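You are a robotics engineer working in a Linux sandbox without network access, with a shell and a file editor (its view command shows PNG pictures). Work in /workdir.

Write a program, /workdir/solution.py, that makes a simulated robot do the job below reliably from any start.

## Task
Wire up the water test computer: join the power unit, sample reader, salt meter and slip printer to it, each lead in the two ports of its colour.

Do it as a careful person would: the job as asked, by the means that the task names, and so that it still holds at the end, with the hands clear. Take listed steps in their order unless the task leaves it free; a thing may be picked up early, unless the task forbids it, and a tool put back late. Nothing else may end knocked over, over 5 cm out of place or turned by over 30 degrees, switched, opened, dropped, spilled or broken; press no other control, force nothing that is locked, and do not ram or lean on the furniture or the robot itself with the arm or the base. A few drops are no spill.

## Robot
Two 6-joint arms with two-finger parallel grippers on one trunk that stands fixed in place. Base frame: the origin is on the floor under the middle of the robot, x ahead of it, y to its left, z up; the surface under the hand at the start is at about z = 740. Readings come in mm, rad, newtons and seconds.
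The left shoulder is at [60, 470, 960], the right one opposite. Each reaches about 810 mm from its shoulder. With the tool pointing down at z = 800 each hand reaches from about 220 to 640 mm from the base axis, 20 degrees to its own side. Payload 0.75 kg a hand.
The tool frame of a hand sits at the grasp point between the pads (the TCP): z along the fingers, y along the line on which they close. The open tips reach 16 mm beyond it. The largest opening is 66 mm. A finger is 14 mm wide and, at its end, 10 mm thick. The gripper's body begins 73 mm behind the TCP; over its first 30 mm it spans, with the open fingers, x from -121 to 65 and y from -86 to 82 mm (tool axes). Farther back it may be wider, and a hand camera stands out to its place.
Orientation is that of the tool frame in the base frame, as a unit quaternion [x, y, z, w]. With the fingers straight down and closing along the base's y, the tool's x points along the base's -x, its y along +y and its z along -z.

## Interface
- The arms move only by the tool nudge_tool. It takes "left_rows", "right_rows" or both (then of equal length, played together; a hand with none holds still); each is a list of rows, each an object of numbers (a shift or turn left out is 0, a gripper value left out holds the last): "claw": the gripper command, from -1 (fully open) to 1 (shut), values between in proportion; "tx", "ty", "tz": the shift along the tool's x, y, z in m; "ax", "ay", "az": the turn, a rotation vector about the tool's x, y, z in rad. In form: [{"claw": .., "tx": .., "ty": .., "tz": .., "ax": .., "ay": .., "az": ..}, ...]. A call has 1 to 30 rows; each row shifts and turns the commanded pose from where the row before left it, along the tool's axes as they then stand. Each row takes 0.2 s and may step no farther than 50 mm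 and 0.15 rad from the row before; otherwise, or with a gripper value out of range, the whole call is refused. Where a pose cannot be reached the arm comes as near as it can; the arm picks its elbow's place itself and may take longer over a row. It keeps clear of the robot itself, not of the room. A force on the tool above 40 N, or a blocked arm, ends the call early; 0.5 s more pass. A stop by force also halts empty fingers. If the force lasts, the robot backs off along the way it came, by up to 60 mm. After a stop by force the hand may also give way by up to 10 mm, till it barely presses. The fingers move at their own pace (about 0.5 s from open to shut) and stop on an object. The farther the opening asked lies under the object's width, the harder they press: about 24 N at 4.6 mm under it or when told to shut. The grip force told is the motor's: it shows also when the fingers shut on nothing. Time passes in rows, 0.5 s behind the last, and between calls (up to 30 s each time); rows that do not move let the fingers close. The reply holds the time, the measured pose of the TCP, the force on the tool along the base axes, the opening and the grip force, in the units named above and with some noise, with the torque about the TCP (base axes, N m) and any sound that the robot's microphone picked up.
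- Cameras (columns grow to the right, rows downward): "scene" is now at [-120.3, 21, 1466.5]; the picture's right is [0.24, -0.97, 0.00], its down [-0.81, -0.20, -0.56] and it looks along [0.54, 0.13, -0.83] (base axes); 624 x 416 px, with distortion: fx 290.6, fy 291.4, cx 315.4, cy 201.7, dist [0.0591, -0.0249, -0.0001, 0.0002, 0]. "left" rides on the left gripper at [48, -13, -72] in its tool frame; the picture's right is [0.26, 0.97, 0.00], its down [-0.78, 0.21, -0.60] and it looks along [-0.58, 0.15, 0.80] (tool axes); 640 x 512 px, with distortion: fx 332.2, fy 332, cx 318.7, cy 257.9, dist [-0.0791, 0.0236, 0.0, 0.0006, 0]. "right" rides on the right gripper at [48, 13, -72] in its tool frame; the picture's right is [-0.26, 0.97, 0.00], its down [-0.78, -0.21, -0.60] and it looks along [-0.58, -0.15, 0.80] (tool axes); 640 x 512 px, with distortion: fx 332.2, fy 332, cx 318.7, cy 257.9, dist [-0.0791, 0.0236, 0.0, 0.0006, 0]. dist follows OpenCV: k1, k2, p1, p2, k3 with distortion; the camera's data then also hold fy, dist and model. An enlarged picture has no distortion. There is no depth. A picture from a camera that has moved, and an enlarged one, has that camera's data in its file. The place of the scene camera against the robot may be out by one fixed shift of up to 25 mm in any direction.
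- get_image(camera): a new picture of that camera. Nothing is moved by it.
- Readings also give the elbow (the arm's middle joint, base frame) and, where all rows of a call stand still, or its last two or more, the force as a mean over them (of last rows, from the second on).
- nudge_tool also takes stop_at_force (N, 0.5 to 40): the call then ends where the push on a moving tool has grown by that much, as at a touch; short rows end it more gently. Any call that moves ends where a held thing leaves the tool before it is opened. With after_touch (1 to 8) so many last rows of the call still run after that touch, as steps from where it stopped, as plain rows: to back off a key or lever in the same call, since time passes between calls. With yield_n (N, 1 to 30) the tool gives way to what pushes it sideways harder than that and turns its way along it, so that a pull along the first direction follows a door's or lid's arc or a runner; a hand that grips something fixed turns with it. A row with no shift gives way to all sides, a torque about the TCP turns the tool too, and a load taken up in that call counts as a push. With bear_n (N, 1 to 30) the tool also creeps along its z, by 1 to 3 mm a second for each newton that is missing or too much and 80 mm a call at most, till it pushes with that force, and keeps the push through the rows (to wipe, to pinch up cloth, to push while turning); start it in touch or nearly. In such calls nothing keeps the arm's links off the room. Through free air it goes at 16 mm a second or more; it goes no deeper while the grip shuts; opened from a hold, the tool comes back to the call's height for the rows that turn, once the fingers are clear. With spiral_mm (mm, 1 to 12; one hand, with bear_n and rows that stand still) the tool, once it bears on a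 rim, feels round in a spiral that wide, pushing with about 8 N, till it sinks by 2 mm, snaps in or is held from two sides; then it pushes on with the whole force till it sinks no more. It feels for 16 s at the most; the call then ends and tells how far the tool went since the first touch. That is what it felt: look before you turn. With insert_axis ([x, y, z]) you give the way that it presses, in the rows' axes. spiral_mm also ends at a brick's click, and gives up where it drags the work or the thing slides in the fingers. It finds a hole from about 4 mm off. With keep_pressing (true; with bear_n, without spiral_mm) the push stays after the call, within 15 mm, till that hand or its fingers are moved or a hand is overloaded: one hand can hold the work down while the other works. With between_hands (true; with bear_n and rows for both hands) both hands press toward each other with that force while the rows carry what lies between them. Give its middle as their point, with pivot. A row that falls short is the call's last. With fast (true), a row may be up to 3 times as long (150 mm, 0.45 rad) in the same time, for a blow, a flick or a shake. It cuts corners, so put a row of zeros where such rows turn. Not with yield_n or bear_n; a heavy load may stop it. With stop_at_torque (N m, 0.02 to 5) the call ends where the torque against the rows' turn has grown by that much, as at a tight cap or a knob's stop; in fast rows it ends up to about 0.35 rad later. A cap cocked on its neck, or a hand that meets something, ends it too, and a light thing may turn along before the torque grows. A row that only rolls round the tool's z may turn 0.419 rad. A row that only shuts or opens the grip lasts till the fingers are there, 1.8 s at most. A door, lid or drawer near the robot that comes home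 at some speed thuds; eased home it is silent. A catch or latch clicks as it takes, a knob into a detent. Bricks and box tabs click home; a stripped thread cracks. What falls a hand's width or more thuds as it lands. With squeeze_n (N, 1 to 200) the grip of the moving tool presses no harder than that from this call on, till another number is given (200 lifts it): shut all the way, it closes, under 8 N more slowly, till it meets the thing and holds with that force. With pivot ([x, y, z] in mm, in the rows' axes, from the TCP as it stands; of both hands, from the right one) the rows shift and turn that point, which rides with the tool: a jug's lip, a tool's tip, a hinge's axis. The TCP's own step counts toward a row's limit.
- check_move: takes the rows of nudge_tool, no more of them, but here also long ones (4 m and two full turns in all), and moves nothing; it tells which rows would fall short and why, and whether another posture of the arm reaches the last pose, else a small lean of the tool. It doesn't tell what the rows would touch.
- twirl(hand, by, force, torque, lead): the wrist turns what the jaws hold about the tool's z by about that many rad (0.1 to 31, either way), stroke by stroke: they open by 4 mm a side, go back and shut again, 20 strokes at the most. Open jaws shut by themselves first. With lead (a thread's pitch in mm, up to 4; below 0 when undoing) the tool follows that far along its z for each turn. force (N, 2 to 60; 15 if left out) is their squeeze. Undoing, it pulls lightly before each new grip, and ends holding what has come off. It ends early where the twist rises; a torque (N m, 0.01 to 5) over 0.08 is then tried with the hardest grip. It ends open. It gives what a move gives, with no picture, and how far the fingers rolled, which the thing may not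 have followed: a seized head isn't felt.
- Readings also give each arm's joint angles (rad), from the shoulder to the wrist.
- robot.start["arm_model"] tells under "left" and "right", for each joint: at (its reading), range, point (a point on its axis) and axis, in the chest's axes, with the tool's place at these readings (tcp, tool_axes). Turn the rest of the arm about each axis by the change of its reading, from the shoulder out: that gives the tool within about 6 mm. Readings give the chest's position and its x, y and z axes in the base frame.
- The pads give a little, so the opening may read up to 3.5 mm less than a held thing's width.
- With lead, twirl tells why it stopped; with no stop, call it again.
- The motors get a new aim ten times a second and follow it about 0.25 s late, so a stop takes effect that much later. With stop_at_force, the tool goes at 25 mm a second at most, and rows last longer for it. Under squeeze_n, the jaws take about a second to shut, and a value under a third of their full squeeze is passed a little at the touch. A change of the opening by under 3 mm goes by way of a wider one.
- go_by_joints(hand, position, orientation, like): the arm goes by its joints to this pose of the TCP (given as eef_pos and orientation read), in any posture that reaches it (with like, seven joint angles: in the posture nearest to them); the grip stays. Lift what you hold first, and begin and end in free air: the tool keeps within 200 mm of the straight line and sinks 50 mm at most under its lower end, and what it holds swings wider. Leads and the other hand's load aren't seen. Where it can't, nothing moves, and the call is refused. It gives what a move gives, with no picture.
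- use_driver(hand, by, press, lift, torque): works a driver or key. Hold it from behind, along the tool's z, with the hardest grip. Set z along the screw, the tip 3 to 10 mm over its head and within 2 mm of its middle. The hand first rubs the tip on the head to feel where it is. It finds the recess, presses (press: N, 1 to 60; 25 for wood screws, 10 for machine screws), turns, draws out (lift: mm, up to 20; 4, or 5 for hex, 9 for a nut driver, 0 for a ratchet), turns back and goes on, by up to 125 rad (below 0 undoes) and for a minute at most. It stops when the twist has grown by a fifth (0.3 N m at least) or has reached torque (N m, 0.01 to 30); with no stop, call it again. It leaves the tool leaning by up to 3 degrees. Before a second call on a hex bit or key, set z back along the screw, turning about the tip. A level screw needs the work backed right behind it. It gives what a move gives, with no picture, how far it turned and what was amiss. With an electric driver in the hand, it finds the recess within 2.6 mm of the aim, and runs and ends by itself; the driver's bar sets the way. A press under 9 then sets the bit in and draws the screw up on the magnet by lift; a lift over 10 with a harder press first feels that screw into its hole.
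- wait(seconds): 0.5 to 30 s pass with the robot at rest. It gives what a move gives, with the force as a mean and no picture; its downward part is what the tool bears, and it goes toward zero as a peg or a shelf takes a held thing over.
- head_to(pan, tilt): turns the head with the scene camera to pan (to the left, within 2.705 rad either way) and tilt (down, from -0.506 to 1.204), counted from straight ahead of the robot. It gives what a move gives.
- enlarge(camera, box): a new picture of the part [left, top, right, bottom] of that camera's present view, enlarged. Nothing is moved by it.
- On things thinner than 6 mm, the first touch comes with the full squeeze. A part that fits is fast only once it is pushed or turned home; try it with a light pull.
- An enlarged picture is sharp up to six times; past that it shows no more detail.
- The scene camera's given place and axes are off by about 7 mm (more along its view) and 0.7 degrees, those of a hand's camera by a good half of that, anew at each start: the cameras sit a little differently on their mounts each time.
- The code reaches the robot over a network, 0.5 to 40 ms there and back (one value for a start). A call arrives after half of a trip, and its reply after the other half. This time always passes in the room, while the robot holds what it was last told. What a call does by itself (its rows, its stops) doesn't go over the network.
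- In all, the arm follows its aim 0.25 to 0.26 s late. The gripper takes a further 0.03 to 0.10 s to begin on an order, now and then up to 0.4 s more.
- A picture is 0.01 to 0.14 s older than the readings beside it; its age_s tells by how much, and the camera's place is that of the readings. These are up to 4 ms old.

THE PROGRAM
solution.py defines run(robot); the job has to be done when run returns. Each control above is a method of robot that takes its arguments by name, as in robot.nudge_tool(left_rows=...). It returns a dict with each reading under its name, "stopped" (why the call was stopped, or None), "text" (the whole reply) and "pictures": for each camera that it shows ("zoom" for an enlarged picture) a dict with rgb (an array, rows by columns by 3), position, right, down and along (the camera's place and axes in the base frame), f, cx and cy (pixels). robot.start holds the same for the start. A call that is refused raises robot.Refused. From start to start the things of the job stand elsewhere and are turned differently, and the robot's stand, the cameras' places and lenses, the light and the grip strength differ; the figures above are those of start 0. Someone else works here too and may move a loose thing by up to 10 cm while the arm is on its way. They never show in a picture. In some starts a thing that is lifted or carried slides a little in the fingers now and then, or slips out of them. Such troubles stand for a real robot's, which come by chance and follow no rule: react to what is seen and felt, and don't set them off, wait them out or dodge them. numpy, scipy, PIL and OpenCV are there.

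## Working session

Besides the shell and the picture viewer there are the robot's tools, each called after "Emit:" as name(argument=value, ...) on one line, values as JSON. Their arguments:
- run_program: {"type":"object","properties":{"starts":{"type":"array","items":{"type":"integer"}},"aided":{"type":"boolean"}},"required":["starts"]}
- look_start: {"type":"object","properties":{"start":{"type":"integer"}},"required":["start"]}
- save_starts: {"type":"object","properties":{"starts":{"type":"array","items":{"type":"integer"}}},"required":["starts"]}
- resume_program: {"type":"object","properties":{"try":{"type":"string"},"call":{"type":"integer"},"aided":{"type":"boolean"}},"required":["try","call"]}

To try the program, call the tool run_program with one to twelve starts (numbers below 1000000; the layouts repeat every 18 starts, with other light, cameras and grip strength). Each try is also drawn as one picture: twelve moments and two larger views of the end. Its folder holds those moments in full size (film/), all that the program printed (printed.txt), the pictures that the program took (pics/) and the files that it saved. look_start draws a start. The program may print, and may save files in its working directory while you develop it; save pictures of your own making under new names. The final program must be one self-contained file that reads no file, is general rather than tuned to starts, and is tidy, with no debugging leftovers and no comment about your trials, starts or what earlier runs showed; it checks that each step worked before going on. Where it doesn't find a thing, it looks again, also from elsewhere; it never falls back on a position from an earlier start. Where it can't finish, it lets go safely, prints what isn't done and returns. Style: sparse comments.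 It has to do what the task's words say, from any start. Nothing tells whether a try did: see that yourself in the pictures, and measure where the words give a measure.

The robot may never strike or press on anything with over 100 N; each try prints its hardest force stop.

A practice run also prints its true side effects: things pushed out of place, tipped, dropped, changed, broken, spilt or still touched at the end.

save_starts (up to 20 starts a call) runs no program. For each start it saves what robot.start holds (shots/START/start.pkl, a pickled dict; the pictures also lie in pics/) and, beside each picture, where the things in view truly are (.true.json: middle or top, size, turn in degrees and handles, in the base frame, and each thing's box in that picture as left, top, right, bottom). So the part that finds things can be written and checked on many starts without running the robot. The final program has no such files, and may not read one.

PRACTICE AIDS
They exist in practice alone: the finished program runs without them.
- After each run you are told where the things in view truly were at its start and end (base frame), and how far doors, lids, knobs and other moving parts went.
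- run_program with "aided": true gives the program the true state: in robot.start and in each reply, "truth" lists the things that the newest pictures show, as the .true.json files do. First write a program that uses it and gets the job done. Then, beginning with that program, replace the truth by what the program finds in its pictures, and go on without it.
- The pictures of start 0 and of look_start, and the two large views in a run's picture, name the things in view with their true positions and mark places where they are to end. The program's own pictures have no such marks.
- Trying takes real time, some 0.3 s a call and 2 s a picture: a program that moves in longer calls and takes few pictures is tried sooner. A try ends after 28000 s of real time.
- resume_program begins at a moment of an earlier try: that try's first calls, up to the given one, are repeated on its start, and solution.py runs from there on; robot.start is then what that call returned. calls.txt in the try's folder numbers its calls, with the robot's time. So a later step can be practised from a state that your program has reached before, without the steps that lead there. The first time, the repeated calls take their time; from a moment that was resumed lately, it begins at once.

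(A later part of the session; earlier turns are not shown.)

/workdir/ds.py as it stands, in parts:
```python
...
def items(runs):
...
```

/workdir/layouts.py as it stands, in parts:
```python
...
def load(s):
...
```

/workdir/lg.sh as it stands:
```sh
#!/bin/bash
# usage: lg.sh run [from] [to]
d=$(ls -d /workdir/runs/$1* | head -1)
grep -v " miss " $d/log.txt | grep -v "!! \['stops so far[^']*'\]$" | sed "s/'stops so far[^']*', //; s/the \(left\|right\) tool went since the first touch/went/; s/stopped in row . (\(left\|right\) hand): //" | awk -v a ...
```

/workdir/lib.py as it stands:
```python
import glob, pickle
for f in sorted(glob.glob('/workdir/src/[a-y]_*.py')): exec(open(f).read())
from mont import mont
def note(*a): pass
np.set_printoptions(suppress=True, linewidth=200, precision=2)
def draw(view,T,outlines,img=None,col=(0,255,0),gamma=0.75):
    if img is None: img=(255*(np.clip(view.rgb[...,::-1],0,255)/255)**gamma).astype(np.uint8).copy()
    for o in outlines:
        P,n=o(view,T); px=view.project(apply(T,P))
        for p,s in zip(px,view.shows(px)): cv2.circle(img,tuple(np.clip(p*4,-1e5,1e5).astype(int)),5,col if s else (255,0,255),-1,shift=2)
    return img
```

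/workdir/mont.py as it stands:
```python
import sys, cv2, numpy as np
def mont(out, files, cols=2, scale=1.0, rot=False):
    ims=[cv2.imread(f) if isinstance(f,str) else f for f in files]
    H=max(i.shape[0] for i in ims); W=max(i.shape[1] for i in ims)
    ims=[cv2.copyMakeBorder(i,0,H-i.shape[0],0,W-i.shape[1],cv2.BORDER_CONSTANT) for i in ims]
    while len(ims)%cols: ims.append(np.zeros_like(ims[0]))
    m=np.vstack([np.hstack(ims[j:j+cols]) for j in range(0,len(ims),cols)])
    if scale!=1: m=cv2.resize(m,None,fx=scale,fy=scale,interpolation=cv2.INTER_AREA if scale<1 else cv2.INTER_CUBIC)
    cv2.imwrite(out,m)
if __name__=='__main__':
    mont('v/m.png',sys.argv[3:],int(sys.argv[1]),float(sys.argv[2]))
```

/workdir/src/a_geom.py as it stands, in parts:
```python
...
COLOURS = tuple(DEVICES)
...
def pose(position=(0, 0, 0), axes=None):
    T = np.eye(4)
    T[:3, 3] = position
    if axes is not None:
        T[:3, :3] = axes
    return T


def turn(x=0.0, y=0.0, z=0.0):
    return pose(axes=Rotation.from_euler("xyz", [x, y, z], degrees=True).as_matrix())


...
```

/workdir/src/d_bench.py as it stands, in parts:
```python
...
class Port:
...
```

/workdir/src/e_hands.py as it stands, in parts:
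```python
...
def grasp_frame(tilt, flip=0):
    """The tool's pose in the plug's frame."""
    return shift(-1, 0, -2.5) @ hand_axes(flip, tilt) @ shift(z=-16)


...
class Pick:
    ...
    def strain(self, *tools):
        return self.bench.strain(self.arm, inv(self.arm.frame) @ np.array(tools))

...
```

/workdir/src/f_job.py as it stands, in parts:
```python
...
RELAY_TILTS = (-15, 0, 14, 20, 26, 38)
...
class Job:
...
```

Emit:
run_program(starts=[123,99,108,110,112,107])

```text
start 123: the program ran to its end; ended at 590 s after 455 calls; force stops 3, the hardest at 49 N; side effects: none; picture: runs/024_start123/film.png
truly, at the start (base frame, mm): blue lead middle [248.0, 426.0, 742.0]; blue plug middle [376.0, 490.0, 747.0], turned -96.0 degrees; blue plug middle [359.0, 337.0, 747.0], turned -96.0 degrees; black lead middle [336.0, 28.0, 743.0]; black plug middle [414.0, 151.0, 747.0], turned -66.0 degrees; black plug middle [475.0, 10.0, 747.0], turned -67.0 degrees; yellow lead middle [285.0, 17.0, 744.0]; yellow plug middle [422.0, 68.0, 747.0], turned -100.0 degrees; yellow plug middle [390.0, -77.0, 747.0], turned -99.0 degrees; red lead middle [332.0, -165.0, 743.0]; red plug middle [468.0, -116.0, 747.0], turned -102.0 degrees; red plug middle [436.0, -266.0, 747.0], turned -102.0 degrees; sample reader middle [600.0, 328.0, 791.0], turned -93.0 degrees; test computer middle [597.0, 96.0, 877.0], turned -90.0 degrees; salt meter middle [605.0, -122.0, 780.0], turned -90.0 degrees; power unit middle [588.0, 478.0, 783.0], turned -87.0 degrees
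truly, at the end (base frame, mm): blue lead middle [405.0, 203.0, 757.0]; blue plug middle [510.0, 332.0, 780.0], turned -92.0 degrees; blue plug middle [506.0, 65.0, 780.0], turned -91.0 degrees; black lead middle [401.0, 330.0, 758.0]; black plug middle [497.0, 474.0, 780.0], turned -88.0 degrees; black plug middle [507.0, 190.0, 780.0], turned -91.0 degrees; yellow lead middle [403.0, -128.0, 758.0]; yellow plug middle [508.0, 3.0, 780.0], turned -90.0 degrees; yellow plug middle [510.0, -268.0, 780.0], turned -96.0 degrees; red lead middle [403.0, -1.0, 758.0]; red plug middle [509.0, 127.0, 780.0], turned -90.0 degrees; red plug middle [517.0, -122.0, 780.0], turned -90.0 degrees; power unit middle [588.0, 478.0, 783.0], turned -87.0 degrees; reagent tablet box middle [350.0, 790.0, 748.0], turned 7.0 degrees; sample reader middle [600.0, 328.0, 791.0], turned -93.0 degrees; slip printer middle [598.0, -277.0, 805.0], turned -96.0 degrees
All four leads are plugged in.

start 99: the program ran to its end; ended at 584 s after 452 calls; force stops 9, the hardest at 40 N; side effects: none; picture: runs/024_start99/film.png
truly, at the start (base frame, mm): blue lead middle [328.0, 405.0, 743.0]; blue plug middle [430.0, 505.0, 747.0], turned -78.0 degrees; blue plug middle [461.0, 354.0, 747.0], turned -78.0 degrees; black lead middle [356.0, 122.0, 744.0]; black plug middle [422.0, 249.0, 747.0], turned -60.0 degrees; black plug middle [498.0, 116.0, 747.0], turned -61.0 degrees; yellow lead middle [373.0, 4.0, 744.0]; yellow plug middle [502.0, 67.0, 748.0], turned -97.0 degrees; yellow plug middle [486.0, -86.0, 747.0], turned -96.0 degrees; red lead middle [334.0, -246.0, 743.0]; red plug middle [444.0, -152.0, 747.0], turned -82.0 degrees; red plug middle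 [466.0, -304.0, 747.0], turned -82.0 degrees; salt meter middle [626.0, -123.0, 780.0], turned -89.0 degrees; test computer middle [637.0, 102.0, 877.0], turned -84.0 degrees
truly, at the end (base frame, mm): blue lead middle [446.0, 196.0, 757.0]; blue plug middle [544.0, 337.0, 780.0], turned -87.0 degrees; blue plug middle [550.0, 63.0, 781.0], turned -86.0 degrees; black lead middle [458.0, 339.0, 759.0]; black plug middle [565.0, 491.0, 780.0], turned -90.0 degrees; black plug middle [538.0, 186.0, 780.0], turned -86.0 degrees; yellow lead middle [447.0, -139.0, 759.0]; yellow plug middle [559.0, 1.0, 780.0], turned -84.0 degrees; yellow plug middle [545.0, -278.0, 780.0], turned -88.0 degrees; red lead middle [433.0, -7.0, 757.0]; red plug middle [547.0, 124.0, 780.0], turned -84.0 degrees; red plug middle [538.0, -125.0, 780.0], turned -89.0 degrees; reagent tablet box middle [400.0, 790.0, 748.0], turned 7.0 degrees; power unit middle [655.0, 491.0, 783.0], turned -90.0 degrees; sample reader middle [635.0, 342.0, 791.0], turned -87.0 degrees; slip printer middle [634.0, -275.0, 805.0], turned -88.0 degrees
truly, parts that move: white mailer right inner wall turns from 90 (shut) to 0 (open) degrees: 0 at the start, 0 to 0 on the way, 0 at the end
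All four leads are plugged in.

start 108: the program ran to its end; ended at 605 s after 487 calls; force stops 7, the hardest at 40 N; side effects: none; picture: runs/024_start108/film.png
truly, at the start (base frame, mm): blue lead middle [258.0, 400.0, 743.0]; blue plug middle [399.0, 420.0, 747.0], turned -115.0 degrees; blue plug middle [335.0, 280.0, 747.0], turned -115.0 degrees; black lead middle [325.0, 88.0, 743.0]; black plug middle [395.0, 211.0, 747.0], turned -60.0 degrees; black plug middle [469.0, 77.0, 747.0], turned -66.0 degrees; yellow lead middle [286.0, 43.0, 744.0]; yellow plug middle [386.0, 149.0, 747.0], turned -75.0 degrees; yellow plug middle [424.0, -1.0, 747.0], turned -76.0 degrees; red lead middle [306.0, -227.0, 743.0]; red plug middle [431.0, -154.0, 747.0], turned -92.0 degrees; red plug middle [426.0, -308.0, 747.0], turned -92.0 degrees; salt meter middle [605.0, -172.0, 780.0], turned -90.0 degrees; test computer middle [605.0, 50.0, 877.0], turned -90.0 degrees; slip printer middle [601.0, -317.0, 805.0], turned -87.0 degrees; sample reader middle [578.0, 295.0, 791.0], turned -90.0 degrees
truly, at the end (base frame, mm): blue lead middle [400.0, 155.0, 757.0]; blue plug middle [488.0, 295.0, 780.0], turned -90.0 degrees; blue plug middle [514.0, 19.0, 780.0], turned -91.0 degrees; black lead middle [402.0, 285.0, 760.0]; black plug middle [486.0, 443.0, 780.0], turned -83.0 degrees; black plug middle [514.0, 143.0, 780.0], turned -91.0 degrees; yellow lead middle [411.0, -182.0, 758.0]; yellow plug middle [516.0, -43.0, 780.0], turned -89.0 degrees; yellow plug middle [512.0, -321.0, 780.0], turned -87.0 degrees; red lead middle [408.0, -48.0, 758.0]; red plug middle [517.0, 81.0, 780.0], turned -89.0 degrees; red plug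 middle [517.0, -172.0, 780.0], turned -90.0 degrees; power unit middle [575.0, 454.0, 783.0], turned -83.0 degrees; reagent tablet box middle [350.0, 740.0, 748.0], turned 7.0 degrees; sample reader middle [578.0, 295.0, 791.0], turned -90.0 degrees; slip printer middle [601.0, -317.0, 805.0], turned -87.0 degrees
truly, parts that move: white mailer right inner wall turns from 90 (shut) to 0 (open) degrees: 0 at the start, 0 to 0 on the way, 0 at the end
All four leads are plugged in.

start 110: the program ran to its end; ended at 1022 s after 829 calls; force stops 4, the hardest at 42 N; side effects: none; picture: runs/024_start110/film.png
truly, at the start (base frame, mm): blue lead middle [210.0, 312.0, 743.0]; blue plug middle [324.0, 399.0, 747.0], turned -85.0 degrees; blue plug middle [336.0, 245.0, 747.0], turned -85.0 degrees; black lead middle [239.0, 22.0, 744.0]; black plug middle [367.0, 87.0, 747.0], turned -96.0 degrees; black plug middle [351.0, -66.0, 747.0], turned -95.0 degrees; yellow lead middle [255.0, -72.0, 743.0]; yellow plug middle [388.0, -16.0, 747.0], turned -99.0 degrees; yellow plug middle [363.0, -168.0, 747.0], turned -99.0 degrees; red lead middle [249.0, -307.0, 743.0]; red plug middle [370.0, -227.0, 747.0], turned -89.0 degrees; red plug middle [373.0, -381.0, 747.0], turned -89.0 degrees; test computer middle [552.0, 9.0, 877.0], turned -90.0 degrees; sample reader middle [543.0, 245.0, 791.0], turned -87.0 degrees; salt meter middle [528.0, -221.0, 780.0], turned -93.0 degrees
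truly, at the end (base frame, mm): blue lead middle [348.0, 111.0, 750.0]; blue plug middle [453.0, 240.0, 780.0], turned -87.0 degrees; blue plug middle [456.0, -18.0, 771.0], turned -99.0 degrees; black lead middle [355.0, 244.0, 758.0]; black plug middle [445.0, 402.0, 780.0], turned -81.0 degrees; black plug middle [461.0, 101.0, 780.0], turned -90.0 degrees; yellow lead middle [352.0, -220.0, 758.0]; yellow plug middle [464.0, -85.0, 780.0], turned -89.0 degrees; yellow plug middle [447.0, -367.0, 779.0], turned -96.0 degrees; red lead middle [265.0, -259.0, 750.0]; red plug middle [215.0, -136.0, 747.0], turned -24.0 degrees; red plug middle [441.0, -216.0, 780.0], turned -92.0 degrees; reagent tablet box middle [300.0, 690.0, 748.0], turned 7.0 degrees; power unit middle [535.0, 417.0, 783.0], turned -81.0 degrees; slip printer middle [536.0, -376.0, 805.0], turned -96.0 degrees; sample reader middle [543.0, 245.0, 791.0], turned -87.0 degrees
truly, parts that move: white mailer right inner wall turns from 90 (shut) to 0 (open) degrees: 0 at the start, 0 to 0 on the way, 0 at the end
Trouble: the red plug lies otherwise than it seemed.
Trouble: the red plug lies otherwise than it seemed.
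Trouble: the left arm was stopped: stopped in row 3 (left hand): the force on the tool passed its limit at 42 N (the readings are from after the stop); the commanded pose is now the measured one.
Trouble: no arm reaches the red plug.
Trouble: no arm reaches the red plug.
Trouble: no arm reaches the red plug.
Trouble: no arm reaches the red plug.
Trouble: no arm reaches the red plug.
Trouble: no arm reaches the red plug.
Trouble: no arm reaches the red plug.
Trouble: no arm reaches the red plug.
Trouble: no arm reaches the red plug.
Not done: no plug is surely home in the blue port of the computer, the red port of the computer.

start 112: the program ran to its end; ended at 615 s after 474 calls; force stops 10, the hardest at 40 N; side effects: none; picture: runs/024_start112/film.png
truly, at the start (base frame, mm): blue lead middle [358.0, 438.0, 743.0]; blue plug middle [489.0, 494.0, 747.0], turned -100.0 degrees; blue plug middle [463.0, 342.0, 747.0], turned -100.0 degrees; black lead middle [314.0, 170.0, 743.0]; black plug middle [450.0, 213.0, 747.0], turned -105.0 degrees; black plug middle [410.0, 64.0, 747.0], turned -105.0 degrees; yellow lead middle [319.0, -53.0, 743.0]; yellow plug middle [454.0, -4.0, 747.0], turned -102.0 degrees; yellow plug middle [422.0, -154.0, 747.0], turned -102.0 degrees; red lead middle [321.0, -313.0, 743.0]; red plug middle [444.0, -237.0, 747.0], turned -90.0 degrees; red plug middle [444.0, -391.0, 747.0], turned -90.0 degrees; salt meter middle [590.0, -178.0, 780.0], turned -85.0 degrees; test computer middle [589.0, 51.0, 877.0], turned -86.0 degrees; slip printer middle [589.0, -349.0, 805.0], turned -100.0 degrees; sample reader middle [605.0, 288.0, 791.0], turned -90.0 degrees
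truly, at the end (base frame, mm): blue lead middle [406.0, 152.0, 757.0]; blue plug middle [514.0, 288.0, 780.0], turned -90.0 degrees; blue plug middle [501.0, 14.0, 780.0], turned -86.0 degrees; black lead middle [409.0, 290.0, 758.0]; black plug middle [514.0, 440.0, 781.0], turned -90.0 degrees; black plug middle [492.0, 138.0, 780.0], turned -87.0 degrees; yellow lead middle [400.0, -185.0, 759.0]; yellow plug middle [507.0, -47.0, 780.0], turned -86.0 degrees; yellow plug middle [502.0, -334.0, 780.0], turned -100.0 degrees; red lead middle [394.0, -63.0, 757.0]; red plug middle [499.0, 76.0, 780.0], turned -86.0 degrees; red plug middle [503.0, -185.0, 780.0], turned -85.0 degrees; reagent tablet box middle [350.0, 740.0, 748.0], turned 7.0 degrees; power unit middle [605.0, 440.0, 783.0], turned -90.0 degrees; slip printer middle [589.0, -349.0, 805.0], turned -100.0 degrees; sample reader middle [605.0, 288.0, 791.0], turned -90.0 degrees
Trouble: the red plug lies otherwise than it seemed.
Trouble: the plug slipped out of the fingers.
All four leads are plugged in.

start 107: the program ran to its end; ended at 472 s after 374 calls; force stops 1, the hardest at 40 N; side effects: none; picture: runs/024_start107/film.png
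truly, at the start (base frame, mm): blue lead middle [276.0, 392.0, 743.0]; blue plug middle [380.0, 490.0, 747.0], turned -79.0 degrees; blue plug middle [409.0, 339.0, 747.0], turned -79.0 degrees; black lead middle [306.0, 218.0, 743.0]; black plug middle [434.0, 283.0, 747.0], turned -95.0 degrees; black plug middle [419.0, 130.0, 747.0], turned -95.0 degrees; yellow lead middle [290.0, 29.0, 744.0]; yellow plug middle [433.0, 69.0, 747.0], turned -106.0 degrees; yellow plug middle [380.0, -84.0, 748.0], turned -106.0 degrees; red lead middle [329.0, -127.0, 743.0]; red plug middle [467.0, -79.0, 747.0], turned -104.0 degrees; red plug middle [430.0, -228.0, 747.0], turned -104.0 degrees; salt meter middle [595.0, -122.0, 780.0], turned -90.0 degrees; test computer middle [600.0, 109.0, 877.0], turned -90.0 degrees; slip printer middle [596.0, -284.0, 805.0], turned -98.0 degrees; sample reader middle [578.0, 352.0, 791.0], turned -88.0 degrees
truly, at the end (base frame, mm): blue lead middle [395.0, 211.0, 756.0]; blue plug middle [487.0, 349.0, 780.0], turned -88.0 degrees; blue plug middle [509.0, 78.0, 780.0], turned -90.0 degrees; black lead middle [411.0, 353.0, 763.0]; black plug middle [506.0, 504.0, 780.0], turned -92.0 degrees; black plug middle [509.0, 202.0, 780.0], turned -90.0 degrees; yellow lead middle [407.0, -121.0, 758.0]; yellow plug middle [511.0, 16.0, 780.0], turned -90.0 degrees; yellow plug middle [508.0, -271.0, 780.0], turned -98.0 degrees; red lead middle [402.0, 8.0, 758.0]; red plug middle [512.0, 140.0, 780.0], turned -90.0 degrees; red plug middle [507.0, -122.0, 780.0], turned -90.0 degrees; power unit middle [596.0, 501.0, 783.0], turned -92.0 degrees; sample reader middle [578.0, 352.0, 791.0], turned -88.0 degrees; reagent tablet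 box middle [350.0, 790.0, 748.0], turned 7.0 degrees; slip printer middle [596.0, -284.0, 805.0], turned -98.0 degrees
All four leads are plugged in.
```

```bash
cd /workdir; grep -v -E " (miss|held|near|enter|seat|front|port|plug2|calibration|loose|stand) " runs/024_start110/log.txt | cut -c1-150 | sed "s/'stops so far[^']*', //" | uniq | head -130
```

```text
#34 p0 ports (<453 399 780 y0>, <468 95 779 y0>, <460 235 780 y0>, <468 -28 780 y0>, <443 -224 780 y0>, <468 33 780 y0>, <450 -376 780 y0>, <467 -91 7
#36 p1 register left [3.9 23.7 -5.4] 0.94
#39 p2 register right [6.1 12.5 1.0] 0.95
#46 p3 plug red 0.86 0.68 [10.0 -4.6 -9.4 -1.0 1.5 4.0]
Trouble: the red plug lies otherwise than it seemed.
#55 p4 plug red 0.83 0.94 [-9.0 -0.2 11.2 0.2 4.3 -0.0]
#60 p5 grip -3.00 0 17.10
#60 p5 DRAW BACK
#73 p6 plug red 0.89 0.63 [9.0 -4.2 -9.8 -2.9 0.6 4.0]
#79 p7 grip 5.00 0 16.90
#79 p7 DRAW BACK
#92 p8 plug red 0.88 0.73 [15.3 -4.2 -9.1 -1.1 1.3 2.9]
Trouble: the red plug lies otherwise than it seemed.
#101 p9 register right [6.8 12.6 0.7] 0.95
#103 p10 plug red 0.90 0.73 [-2.6 -0.8 1.9 -0.4 0.4 0.0]
#108 p11 grip -3.00 0 16.90
#129 p17 BACK OUT
#147 p21 !! ['heard: snap']
#159 p22 plug blue 0.90 0.71 [10.7 -13.9 -6.2 -2.4 0.3 8.3]
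#164 p23 !! ['stopped in row 3 (left hand): the force on the tool passed its limit at 42 N (the readings are from after the stop)']
Trouble: the left arm was stopped: stopped in row 3 (left hand): the force on the tool passed its limit at 42 N (the readings are from after the stop)
#173 p24 plug blue 0.91 0.91 [3.2 -13.9 6.0 -3.2 3.5 8.0]
#178 p25 grip -3.00 0 17.00
#190 p26 plug blue 0.90 0.91 [0.6 -16.4 6.0 -0.0 0.3 7.7]
#195 p27 grip -5.00 0 17.00
#211 p33 !! ['heard: snap']
#224 p34 crossings ((black, [200.5 -39.0 743.0]))
#224 p34 untangle (black) 56.58
#227 p35 plug black 0.86 0.77 [3.6 -12.6 2.7 0.6 -0.6 6.3]
#232 p36 grip -3.00 0 17.30
#241 p36 untangle (black) 54.86
#244 p37 plug black 0.79 0.58 [7.7 -9.6 0.5 -2.4 0.4 6.5]
#249 p38 grip -3.00 0 17.00
#268 p44 !! ['heard: snap']
#280 p45 plug black 0.83 0.62 [9.3 -6.7 3.0 -2.4 -0.6 6.5]
#285 p46 grip 1.00 0 17.20
#301 p52 !! ['heard: snap']
#313 p53 plug yellow 0.94 0.95 [0.8 -4.7 -3.1 -0.2 0.4 3.5]
#318 p54 grip -3.00 0 16.80
#335 p60 !! ['heard: snap']
#347 p61 plug yellow 0.94 0.95 [-0.5 -3.9 -2.9 -0.5 0.7 5.2]
#353 p62 grip -3.00 0 17.10
#368 p68 !! ['heard: snap']
#390 p73 plug blue 0.93 0.81 [4.7 -14.7 4.9 -4.3 1.8 4.9]
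#395 p74 grip -3.00 0 17.00
#417 p79 register left [5.8 18.6 -8.4] 0.91
#419 p80 plug blue 0.85 0.77 [6.5 3.8 7.2 -3.5 1.2 7.7]
#424 p81 grip -3.00 0 17.10
#424 p81 DRAW BACK
#450 p87 !! ['stopped in row 3 (left hand): the force on the tool passed its limit at 40 N (the readings are from after the stop)']
#451 p87 !! ['stopped in row 4 (left hand): the force on the tool passed its limit at 40 N (the readings are from after the stop)']
#452 p87 !! ['heard: snap', 'stopped in row 4 (left hand): the force on the tool passed its limit at 40 N (the readings are from after the stop)']
#472 p91 check right hand would fall short: row 2, 3, 4 (row 2: the arm would meet the robot's body; short by 5.0 mm and 0.017 rad; another postu
#473 p91 check right hand would fall short: row 3, 4 (row 3: the arm would meet the robot's body; short by 57.0 mm and 0.0 rad; another posture o
Trouble: no arm reaches the red plug.
#489 p95 check right hand would fall short: row 3, 4 (row 3: the arm would meet the robot's body; short by 57.0 mm and 0.0 rad; another posture o
#490 p95 check right hand would fall short: row 3, 4 (row 3: the arm would meet the robot's body; short by 56.0 mm and 0.0 rad; another posture o
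Trouble: no arm reaches the red plug.
#506 p99 check right hand would fall short: row 2, 3, 4 (row 2: the arm would meet the robot's body; short by 11.0 mm and 0.035 rad; another post
#507 p99 check right hand would fall short: row 2, 3, 4 (row 2: the arm would meet the robot's body; short by 8.0 mm and 0.035 rad; another postu
Trouble: no arm reaches the red plug.
#523 p103 check right hand would fall short: row 3, 4 (row 3: the arm would meet the robot's body; short by 58.0 mm and 0.0 rad; another posture o
#524 p103 check right hand would fall short: row 3, 4 (row 3: the arm would meet the robot's body; short by 58.0 mm and 0.0 rad; another posture o
Trouble: no arm reaches the red plug.
#540 p107 check right hand would fall short: row 2, 3, 4 (row 2: the arm would meet the robot's body; short by 16.0 mm and 0.052 rad; another post
#541 p107 check right hand would fall short: row 2, 3, 4 (row 2: the arm would meet the robot's body; short by 16.0 mm and 0.052 rad; another post
Trouble: no arm reaches the red plug.
#557 p111 check right hand would fall short: row 2, 3, 4 (row 2: the arm would meet the robot's body; short by 5.0 mm and 0.017 rad; another postu
#558 p111 check right hand would fall short: row 3, 4 (row 3: the arm would meet the robot's body; short by 56.0 mm and 0.0 rad; another posture o
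Trouble: no arm reaches the red plug.
#574 p115 check right hand would fall short: row 2, 3, 4 (row 2: the arm would meet the robot's body; short by 9.0 mm and 0.035 rad; another postu
#575 p115 check right hand would fall short: row 2, 3, 4 (row 2: the arm would meet the robot's body; short by 8.0 mm and 0.035 rad; another postu
Trouble: no arm reaches the red plug.
#591 p119 check right hand would fall short: row 2, 3, 4 (row 2: the arm would meet the robot's body; short by 6.0 mm and 0.017 rad; another postu
#592 p119 check right hand would fall short: row 2, 3, 4 (row 2: the arm would meet the robot's body; short by 4.0 mm and 0.017 rad; another postu
Trouble: no arm reaches the red plug.
#608 p123 check right hand would fall short: row 2, 3, 4 (row 2: the arm would meet the robot's body; short by 12.0 mm and 0.035 rad; another post
#609 p123 check right hand would fall short: row 2, 3, 4 (row 2: the arm would meet the robot's body; short by 10.0 mm and 0.035 rad; another post
Trouble: no arm reaches the red plug.
#656 p136 grip -4 0 0.00
#665 p137 grip -1 0 0.00
#667 p137 !! ['heard: pop']
#687 p144 grip -4 0 16.80
#742 p158 grip -4 0 0.20
#762 p164 grip -4 0 17.20
```

```bash
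cd /workdir; python3 sq.py 024_start110
```

```text
(no output)
```

View /workdir/v/m.png

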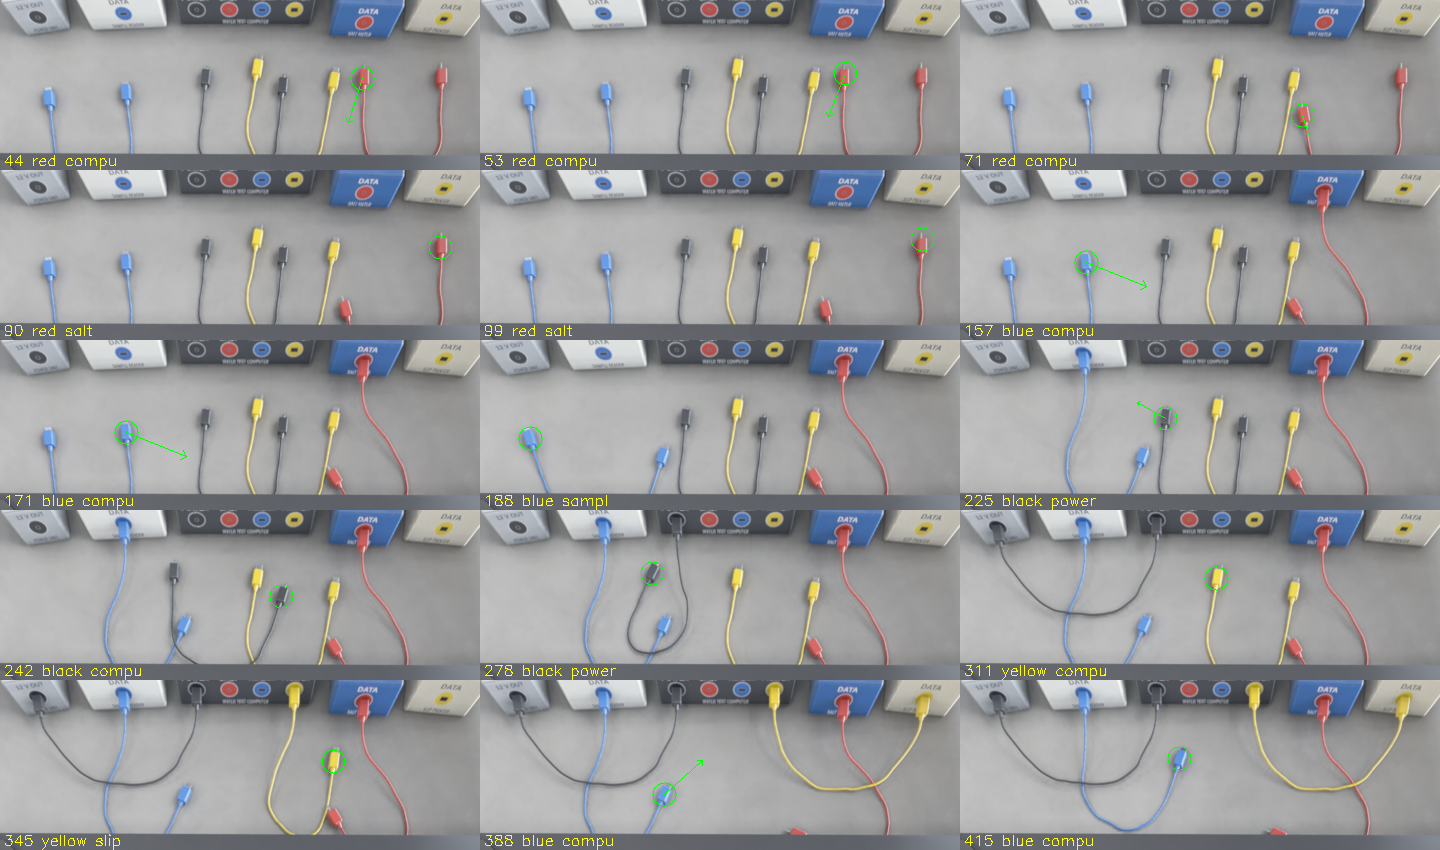

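```bash
cd /workdir; W=175 ./lg.sh 024_start110 40 100; echo ...; W=175 ./lg.sh 024_start110 415 475; echo ...; W=175 ./lg.sh 024_start110 612 700
```

```text
#43 p2 loose black ((0.93, <356 82 747 y-6>), (0.89, <340 -71 747 y-6>), (0.25, <436 -552 747 y-36>))
#43 p2 loose blue ((0.95, <328 240 747 y3>), (0.94, <316 394 747 y3>))
#43 p2 loose red ((0.95, <357 -233 747 y0>), (0.93, <360 -388 747 y0>))
#43 p2 loose yellow ((0.92, <352 -172 747 y-9>), (0.92, <377 -20 747 y-9>))
#44 p2 plan the red port of the computer <357 -233 747 y0> right tilt 14.00 cost 20.79 spot <268 -204 747 y0> wish
#46 p3 plug red 0.86 0.68 [10.0 -4.6 -9.4 -1.0 1.5 4.0]
Trouble: the red plug lies otherwise than it seemed.
#52 p3 loose black ((0.94, <356 82 747 y-6>), (0.88, <340 -71 747 y-6>), (0.25, <436 -552 747 y-36>))
#52 p3 loose blue ((0.95, <328 240 747 y3>), (0.94, <316 394 747 y3>))
#52 p3 loose red ((0.95, <367 -238 738 y3>), (0.93, <360 -388 747 y0>))
#52 p3 loose yellow ((0.92, <352 -172 747 y-9>), (0.92, <377 -20 747 y-9>))
#53 p3 plan the red port of the computer <367 -238 738 y3> right tilt 20.00 cost 23.55 spot <280 -204 747 y0> wish
#55 p4 plug red 0.83 0.94 [-9.0 -0.2 11.2 0.2 4.3 -0.0]
#57 p5 plug2 [0.0 0.0 0.0 1.3 1.5 -0.0] 0.98 clutter (0, 0, 0, 0, 0, 0, 0, 0, 0, 1, 2, 2, 3, 2)
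#60 p5 grip -3.00 0 17.10
#60 p5 DRAW BACK
#70 p5 loose black ((0.92, <356 82 747 y-6>), (0.88, <340 -71 747 y-6>), (0.24, <436 -552 747 y-36>))
#70 p5 loose blue ((0.95, <328 240 747 y3>), (0.94, <316 394 747 y3>))
#70 p5 loose red ((0.95, <282 -193 747 y9>), (0.93, <360 -388 747 y0>))
#70 p5 loose yellow ((0.92, <352 -172 747 y-9>), (0.91, <377 -20 747 y-9>))
#71 p5 plan the red port of the computer <282 -193 747 y9> right tilt 0.00 cost 13.42 spot <244 -204 747 y0> wish
#73 p6 plug red 0.89 0.63 [9.0 -4.2 -9.8 -2.9 0.6 4.0]
#75 p7 plug2 [0.0 0.0 0.0 2.1 -0.4 0.0] 0.72 clutter (26, 33, 33, 22, 17, 17, 15, 11, 6, 2, 1, 0, 2, 19)
#79 p7 grip 5.00 0 16.90
#79 p7 DRAW BACK
#89 p7 loose black ((0.93, <356 82 747 y-6>), (0.87, <341 -72 747 y-6>), (0.25, <437 -553 747 y-36>))
#89 p7 loose blue ((0.95, <328 240 747 y3>), (0.94, <316 394 747 y3>))
#89 p7 loose red ((0.93, <359 -388 747 y0>), (0.72, <235 -196 747 y15>))
#89 p7 loose yellow ((0.92, <352 -172 747 y-9>), (0.91, <377 -20 747 y-9>))
#90 p7 plan the red port of the salt meter <359 -388 747 y0> right tilt 14.00 cost 1.75 spot None 
#92 p8 plug red 0.88 0.73 [15.3 -4.2 -9.1 -1.1 1.3 2.9]
Trouble: the red plug lies otherwise than it seemed.
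#98 p8 loose black ((0.93, <357 81 747 y-6>), (0.89, <340 -71 747 y-6>), (0.25, <437 -553 747 y-36>))
#98 p8 loose blue ((0.95, <328 240 747 y3>), (0.94, <316 394 747 y3>))
#98 p8 loose red ((0.93, <374 -392 738 y2>), (0.72, <236 -196 747 y15>))
#98 p8 loose yellow ((0.92, <352 -172 747 y-9>), (0.91, <377 -20 747 y-9>))
#99 p8 plan the red port of the salt meter <374 -392 738 y2> right tilt 20.00 cost 110.78 spot None 
...
#415 p78 plan the blue port of the computer <356 53 747 y-21> left tilt 38.00 cost 3.98 spot None 
#417 p79 register left [5.8 18.6 -8.4] 0.91
#419 p80 plug blue 0.85 0.77 [6.5 3.8 7.2 -3.5 1.2 7.7]
#421 p81 plug2 [0.0 0.0 0.0 -3.3 2.7 0.1] 0.85 clutter (15, 16, 11, 4, 3, 0, 0, 0, 0, 0, 0, 0, 33, 91)
#424 p81 grip -3.00 0 17.10
#424 p81 DRAW BACK
#427 p82 held [2.9 -0.4 -0.0 -0.4 2.8 -0.2] 0.96 43
#428 p83 port [4.1 9.4 -3.2 -2.3 2.5 1.2] 0.97 137
#428 p83 front edge 0.05
#430 p84 held [0.2 0.1 -0.1 -0.1 -0.0 0.0] 0.78 43 0.20
#430 p84 near [0.8 -2.5 3.1 -0.5 0.1 -0.1] 0.96 72 tip [-23.0 5.4 -8.8 1.4 0.1 0.0]
#432 p85 held [0.1 0.2 -0.1 -0.1 0.6 0.1] 0.43 43 0.43
#432 p85 near [-0.1 -2.0 0.8 -0.0 0.2 0.1] 0.99 28 tip [-7.6 0.6 0.9 -0.5 -0.4 -0.1]
#434 p86 held [0.4 0.3 -0.3 -0.1 0.4 -0.0] 0.44 43 0.64
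#434 p86 near [-0.0 -1.5 0.5 -0.0 0.1 0.1] 0.99 26 tip [-1.4 1.6 0.6 0.2 0.1 0.1]
#435 p86 enter [0.6 -1.7 -0.1] [-11.1 14.2 5.6]
#436 p86 enter [0.8 -1.8 -0.4] [0.1 -8.0 -3.4]
#437 p86 enter [0.9 -1.7 -0.3] [3.1 -15.6 -3.8]
#438 p86 enter [1.1 -1.5 -0.3] [6.3 -18.6 -6.1]
#439 p86 enter [1.8 -1.0 0.0] [-1.9 -3.3 -3.9]
#440 p86 enter [2.5 -0.8 -1.1] [-8.4 5.3 6.9]
#441 p86 enter [2.4 -0.9 -0.4] [-4.9 5.8 -7.8]
#442 p86 enter [2.6 -1.1 -0.6] [-4.6 2.0 2.7]
#443 p86 enter [3.4 -0.9 -0.7] [-4.4 -0.9 4.6]
#444 p86 enter [3.9 -1.1 -1.1] [-15.4 22.9 8.0]
#445 p87 held [0.2 0.2 -0.0 -0.0 0.1 0.1] 0.70 42 0.33
#445 p87 near [-0.1 -0.4 0.1 -0.0 0.2 0.1] 0.99 31 tip [4.0 -0.7 -1.1 -0.3 -0.0 0.3]
#446 p87 seat [4.3 -0.8 -1.2] [-17.1 23.6 8.0] False
#447 p87 seat [4.6 -1.5 -1.9] [-20.7 26.6 8.7] False
#448 p87 seat [5.0 -1.5 -1.9] [-19.3 21.7 11.7] False
#449 p87 seat [5.5 -1.6 -1.7] [-22.7 28.5 10.9] False
#450 p87 !! ['the force on the tool passed its limit at 40 N (the readings are from after the stop)']
#450 p87 seat [6.0 -1.6 -1.8] [2.6 -7.3 1.4] False
#451 p87 !! ['the force on the tool passed its limit at 40 N (the readings are from after the stop)']
#451 p87 seat [7.4 -2.0 -1.8] [4.2 -9.5 0.7] False
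#452 p87 !! ['heard: snap', 'the force on the tool passed its limit at 40 N (the readings are from after the stop)']
#452 p87 seat [8.4 -2.1 -1.8] [4.3 -10.0 1.2] True
#453 p87 seat [8.8 -2.0 -2.5] [-18.7 18.5 8.7] True
#454 p87 seat [8.8 -2.1 -2.4] [-17.5 15.9 9.9] True
#471 p91 loose red ((0.87, <208 -134 747 y69>))
#472 p91 check right hand would fall short: row 2, 3, 4 (row 2: the arm would meet the robot's body; short by 5.0 mm and 0.017 rad; another postu
#473 p91 check right hand would fall short: row 3, 4 (row 3: the arm would meet the robot's body; short by 57.0 mm and 0.0 rad; another posture o
Trouble: no arm reaches the red plug.
...
#624 p127 loose red ((0.89, <207 -134 747 y69>))
#637 p131 loose red ((0.91, <208 -134 747 y69>))
#650 p135 loose red ((0.88, <207 -134 747 y69>))
#652 p136 inspect the blue port of the computer gap 2.39 0.98 52 0.59 [-7.0 -5.6 3.3 0.0 0.8 -1.6] [-1.1 -0.0 -0.0 0.0 0.0]
#656 p136 grip -4 0 0.00
#661 p137 inspect the blue port of the computer gap 4.96 0.97 51 0.54 [-1.3 -0.1 -0.7 0.0 0.7 -0.0] [1.7 -0.0 0.0 0.0 -0.1]
#665 p137 grip -1 0 0.00
#667 p137 !! ['heard: pop']
#670 p138 inspect the blue port of the computer gap 12.41 0.98 50 0.38 [0.4 -0.1 -0.4 0.0 0.6 0.0] [1.3 -0.0 0.0 -0.0 -0.1]
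#672 p139 inspect the black port of the computer gap -0.74 0.99 49 0.68 [-5.6 -7.2 2.8 -0.0 -0.4 -0.5] [-0.2 -0.0 -0.0 -0.0 -0.0]
#674 p140 inspect the blue port of the sample reader gap -0.51 1.00 43 0.64 [-3.8 -7.5 2.2 -0.0 0.1 -0.2] [-0.2 -0.1 0.0 -0.0 0.0]
#676 p141 inspect the black port of the power unit gap -1.14 0.99 47 0.59 [-3.6 -5.6 1.1 0.0 -0.6 -0.0] [-0.3 -0.0 -0.0 -0.0 -0.0]
#680 p142 inspect the yellow port of the computer gap -0.65 0.99 41 0.69 [0.2 0.4 0.4 -0.0 -0.4 -1.4] [0.3 -0.1 -0.0 0.0 0.0]
#682 p143 inspect the red port of the salt meter gap 1.00 0.97 48 0.70 [0.5 1.7 0.9 -0.0 -0.7 -0.6] [0.1 -0.1 -0.0 0.0 0.0]
#684 p144 inspect the yellow port of the slip printer gap 1.13 0.99 39 0.56 [1.7 0.2 0.8 -0.0 -0.4 -0.7] [0.5 -0.1 -0.0 0.0 -0.0]
#687 p144 grip -4 0 16.80
#688 p144 seat [12.5 0.1 -0.5] [-23.1 -3.2 8.7] False
#689 p144 seat [12.8 -0.2 -1.2] [-28.0 -4.5 15.5] False
#690 p144 seat [12.9 -0.6 -1.8] [-32.1 -5.3 15.3] False
#695 p145 inspect the yellow port of the slip printer gap 1.04 0.99 40 0.51 [-0.2 0.2 -0.1 0.0 -0.5 0.1] [0.6 -0.0 -0.0 0.0 -0.0]
```

```bash
cd /workdir; cat t25.py | head -40; grep -E "^#(65[0-9]|66[0-9]) " runs/024_start110/log.txt | grep miss;  W=175 ./lg.sh 024_start110 700 900 | grep -v "loose red" | grep -E "blue|grip|Trouble"; python3 - <<'E'
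import cv2,numpy as np
fs=[('024_start110',n) for n in (86,87,136,137,138,158,143,144)]
ims=[cv2.resize(cv2.imread(f'runs/{r}/dbg/{n:03d}.jpg'),(400,320)) for r,n in fs]
cv2.imwrite('v/m.png',np.vstack([np.hstack(ims[:4]),np.hstack(ims[4:])]))
E
```

```text
# dry run of the planner on the true layouts (leads drawn as Bezier curves)
from layouts import *
import lib,sys
class R:
    Refused=Exception
    def check_move(self,**k): return {'text':''}
TOP={0:['yellow'],3:['yellow'],15:['yellow'],9:['yellow','black']}
BGR=dict(black=(30,30,30),blue=(255,80,0),red=(0,0,230),yellow=(0,190,220))
def curve(a,b):
    t=np.linspace(0,1,200)[:,None]
    for k in range(30,400,10):
        q=np.array([apply(a,[-25,0,0]),apply(a,[-25-k,0,0]),apply(b,[-25-k,0,0]),apply(b,[-25,0,0])])
        cv=(1-t)**3*q[0]+3*t*(1-t)**2*q[1]+3*t*t*(1-t)*q[2]+t**3*q[3]
        if np.linalg.norm(np.diff(cv,axis=0),axis=1).sum()>440: break
    return np.vstack([np.linspace(apply(a,[15,0,0]),q[0],20),cv,np.linspace(q[3],apply(b,[15,0,0]),20)])
class FV:
    def __init__(s,st): s.st=st
    def likeness(s,c):
        m=np.zeros(MAP.shape[:2],np.float32); cv=curve(*s.st[c]); cv2.polylines(m,[((cv[:,1::-1]-MAP[0,0,1::-1])/1.5).astype(np.int32)],False,1,3); return m
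lib.table_map=lambda v,m:m
ims=[]
for s in map(int,sys.argv[1:]):
    r=R(); r.start=pickle.load(open(f'shots/{s}/start.pkl','rb')); job=Job(r); b=job.bench
    ports,st,T=load(s); C=ports['red'][1]
    for c in COLOURS:
        for P in ports[c]: p=Port(c,P); p.on_computer=abs(P[1,3]-C[1,3])<130; b.ports.append(p)
    seated=[]; ups=list(TOP.get(s,['black'] if s in(1,2,13,14) else []))
    def survey(): b.views=[FV(st)]; b.loose={c:[P for P in st[c] if not any(P is q for q in seated)] for c in COLOURS}
    b.survey=survey; b.crossings=lambda *a:list(ups)
    o='%2d'%s; im=np.full((200,470,3),235,np.uint8); px=lambda p:(int((620-p[1])*0.4),int((620-p[0])*0.4))
    for c in COLOURS:
        for P in ports[c]: cv2.circle(im,px(P[:3,3]),5,BGR[c],-1)
        cv2.polylines(im,[np.array([px(p) for p in curve(*st[c])])],False,BGR[c],1)
    for k in range(25):
        w0={p:p.waits for p in b.ports}
        try: m=job.next_move()
        except Trouble as e: o+=' !!'+str(e); break
        if not m: break
        port,arm,grasp,spot=m; wish=port.waits>w0[port]
        i=[P is port.plug for P in st[port.colour]].index(True); nm=port.colour[:3]+'RL'[b.ports_of(port.colour).index(port)]
#654 p136 miss [0.8 -1.2 3.6]
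#655 p136 miss [0.8 -1.5 2.5]
#663 p137 miss [-0.1 -2.7 1.8]
#664 p137 miss [-0.2 -0.1 -0.3]
#738 p158 inspect the blue port of the computer gap 6.33 0.98 50 0.26 [0.8 0.6 0.1 0.0 0.5 0.0] [1.9 -0.0 0.0 0.0 0.0]
#742 p158 grip -4 0 0.20
#749 p160 inspect the blue port of the sample reader gap 0.55 1.00 41 0.60 [-1.8 0.1 -1.1 0.0 0.1 -0.1] [-0.5 -0.0 0.0 0.0 0.0]
#762 p164 grip -4 0 17.20
#785 p169 loose blue ()
#798 p173 loose blue ()
#811 p177 loose blue ()
#815 p179 inspect the blue port of the sample reader gap 0.56 1.00 41 0.59 [-0.1 0.3 -0.1 -0.0 0.1 0.1] [-0.5 -0.0 0.0 0.0 0.0]
Not done: no plug is surely home in the blue port of the computer, the red port of the computer.
```

View /workdir/v/m.png

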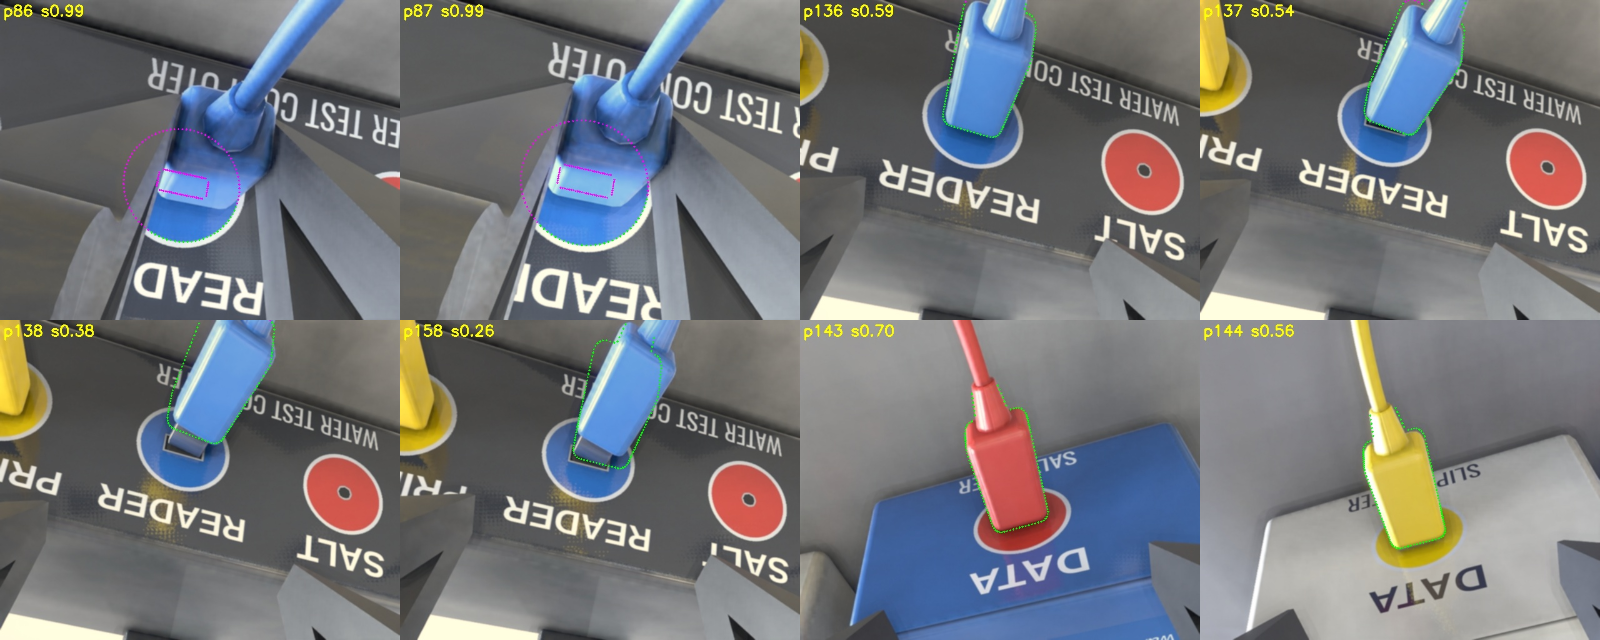

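```bash
cd /workdir; cat runs/02[0-4]_*/log.txt | grep " inspect " | sed 's/.* gap //' | awk '{print $4}' | sort -n | awk '{printf "%s ", $1}' | cut -c1-300; echo; cat runs/02[0-4]_*/log.txt | grep " inspect " | sed 's/.* gap //' | awk '{print $1}' | sort -n | awk '{printf "%.1f ", $1}'; echo; cat > t31.py <<'E'
from layouts import *
import lib,sys
class R:
    Refused=Exception
r=R(); r.start=pickle.load(open('shots/2/start.pkl','rb')); job=Job(r); b=job.bench
ports,st,T=load(2); C=ports['red'][1]
for c in COLOURS:
    for P in ports[c]: p=Port(c,P); p.on_computer=abs(P[1,3]-C[1,3])<130; b.ports.append(p)
fam={'now':[(0,0,t,f) for t in RELAY_TILTS for f in (0,180)],
 'tilt':[(0,0,t,f) for t in (-45,-30,-15,0,14,26,38) for f in (0,180)],
 'skew':[(s,0,t,f) for s in (0,-35,35) for t in (-45,-30,-15,0,14,26,38) for f in (0,180)],
 'roll':[(0,s,t,f) for s in (0,-25,25) for t in (-45,-30,-15,0,14,26,38) for f in (0,180)]}
for x in (195,210,230,250):
  for y in (-200,-130,0):
    o=f'{x:4d}{y:5d} '
    for yaw in (-90,-60,-30,0,30,60,90):
        P=pose((x,y,747))@turn(z=yaw); o+=' |'
        for k,F in fam.items():
            G=np.array([P@turn(z=s)@turn(x=ro)@grasp_frame(t,f) for s,ro,t,f in F])
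            o+='%3d'%min(99,min(b.strain(a,G).min() for a in job.arms))
    print(o)
E
python3 t31.py
```

```text
0.11 0.14 0.17 0.18 0.19 0.20 0.22 0.22 0.25 0.26 0.28 0.29 0.30 0.30 0.31 0.32 0.33 0.36 0.37 0.38 0.38 0.38 0.38 0.41 0.42 0.44 0.45 0.46 0.46 0.46 0.47 0.47 0.48 0.48 0.48 0.48 0.49 0.49 0.49 0.49 0.50 0.50 0.50 0.51 0.51 0.51 0.52 0.52 0.52 0.52 0.53 0.53 0.53 0.53 0.53 0.53 0.54 0.54 0.54 0.54 

-1.6 -1.6 -1.6 -1.5 -1.3 -1.3 -1.3 -1.2 -1.2 -1.2 -1.2 -1.1 -1.1 -1.1 -1.1 -1.1 -1.1 -1.0 -1.0 -1.0 -0.9 -0.9 -0.9 -0.9 -0.9 -0.9 -0.9 -0.9 -0.9 -0.8 -0.8 -0.8 -0.8 -0.8 -0.8 -0.8 -0.8 -0.8 -0.8 -0.8 -0.8 -0.8 -0.7 -0.7 -0.7 -0.7 -0.7 -0.7 -0.7 -0.7 -0.7 -0.7 -0.7 -0.7 -0.7 -0.7 -0.7 -0.7 -0.7 -0.7 -0.7 -0.7 -0.7 -0.7 -0.7 -0.7 -0.6 -0.6 -0.6 -0.6 -0.6 -0.6 -0.6 -0.6 -0.6 -0.6 -0.6 -0.6 -0.6 -0.6 -0.6 -0.6 -0.6 -0.6 -0.6 -0.6 -0.6 -0.6 -0.6 -0.6 -0.6 -0.6 -0.6 -0.6 -0.6 -0.6 -0.6 -0.6 -0.6 -0.6 -0.6 -0.5 -0.5 -0.5 -0.5 -0.5 -0.5 -0.5 -0.5 -0.5 -0.5 -0.5 -0.5 -0.5 -0.5 -0.5 -0.5 -0.5 -0.5 -0.5 -0.5 -0.5 -0.5 -0.5 -0.5 -0.5 -0.5 -0.5 -0.5 -0.5 -0.5 -0.5 -0.5 -0.4 -0.4 -0.4 -0.4 -0.4 -0.4 -0.4 -0.4 -0.4 -0.4 -0.4 -0.4 -0.4 -0.4 -0.4 -0.4 -0.4 -0.3 -0.3 -0.3 -0.3 -0.3 -0.2 -0.2 -0.2 -0.2 -0.1 -0.1 -0.1 -0.1 -0.0 0.0 0.0 0.1 0.1 0.1 0.2 0.2 0.3 0.3 0.3 0.3 0.4 0.4 0.5 0.5 0.5 0.6 0.6 0.6 0.6 0.6 0.6 0.6 0.7 0.8 0.8 0.9 0.9 0.9 0.9 0.9 0.9 1.0 1.0 1.0 1.0 1.1 1.1 1.1 1.1 1.1 1.2 1.2 1.4 1.5 1.6 1.8 2.0 2.3 2.4 2.4 2.6 2.6 2.9 2.9 3.1 3.4 3.4 3.5 3.6 3.9 4.3 5.0 6.3 8.1 8.2 9.2 12.4 
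 195 -200  | 11 11 10  0 | 12 12  6  3 | 10  9  1  3 |  1  1  1  1 | 10  9  1  3 | 10 10  6  3 | 11 11 10  0
 195 -130  | 11 11 10  0 | 13 13  6  4 | 10  9  1  3 |  1  1  1  1 | 10  9  1  3 | 10 10  6  3 | 11 11 10  0
 195    0  | 11 11 10  0 | 10 10  6  3 | 10  9  1  3 |  1  1  1  1 | 10  9  1  3 | 10 10  6  3 | 11 11 10  0
 210 -200  | 11 11 10  0 | 12 12  1  1 |  8  6  1  3 |  1  1  1  1 |  8  6  1  3 | 10 10  1  0 | 11 11 10  0
 210 -130  | 11 11 10  0 | 13 13  1  2 |  8  6  1  3 |  1  1  1  1 |  8  6  1  3 | 10 10  1  0 | 11 11 10  0
 210    0  | 11 11 10  0 | 10 10  1  0 |  8  6  1  3 |  1  1  1  1 |  8  6  1  3 | 10 10  1  0 | 11 11 10  0
 230 -200  | 11 11  8  0 | 11 11  1  0 |  4  1  0  1 |  0  0  0  0 |  4  1  0  1 | 10 10  1  0 | 11 11  8  0
 230 -130  | 11 11  8  0 | 12 12  1  0 |  4  1  0  1 |  0  0  0  0 |  4  1  0  1 | 10 10  1  0 | 11 11  8  0
 230    0  | 11 11  9  0 | 10 10  1  0 |  4  1  0  1 |  0  0  0  0 |  4  1  0  1 | 10 10  1  0 | 11 11  9  0
 250 -200  | 11 11  1  0 |  6  3  0  0 |  1  1  0  0 |  0  0  0  0 |  1  1  0  0 |  6  3  0  0 | 11 11  1  0
 250 -130  | 11 11  1  0 |  6  3  0  0 |  1  1  0  0 |  0  0  0  0 |  1  1  0  0 |  6  3  0  0 | 11 11  1  0
 250    0  | 11 11  2  0 |  6  4  0  0 |  1  1  0  0 |  0  0  0  0 |  1  1  0  0 |  6  4  0  0 | 11 11  2  0
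```

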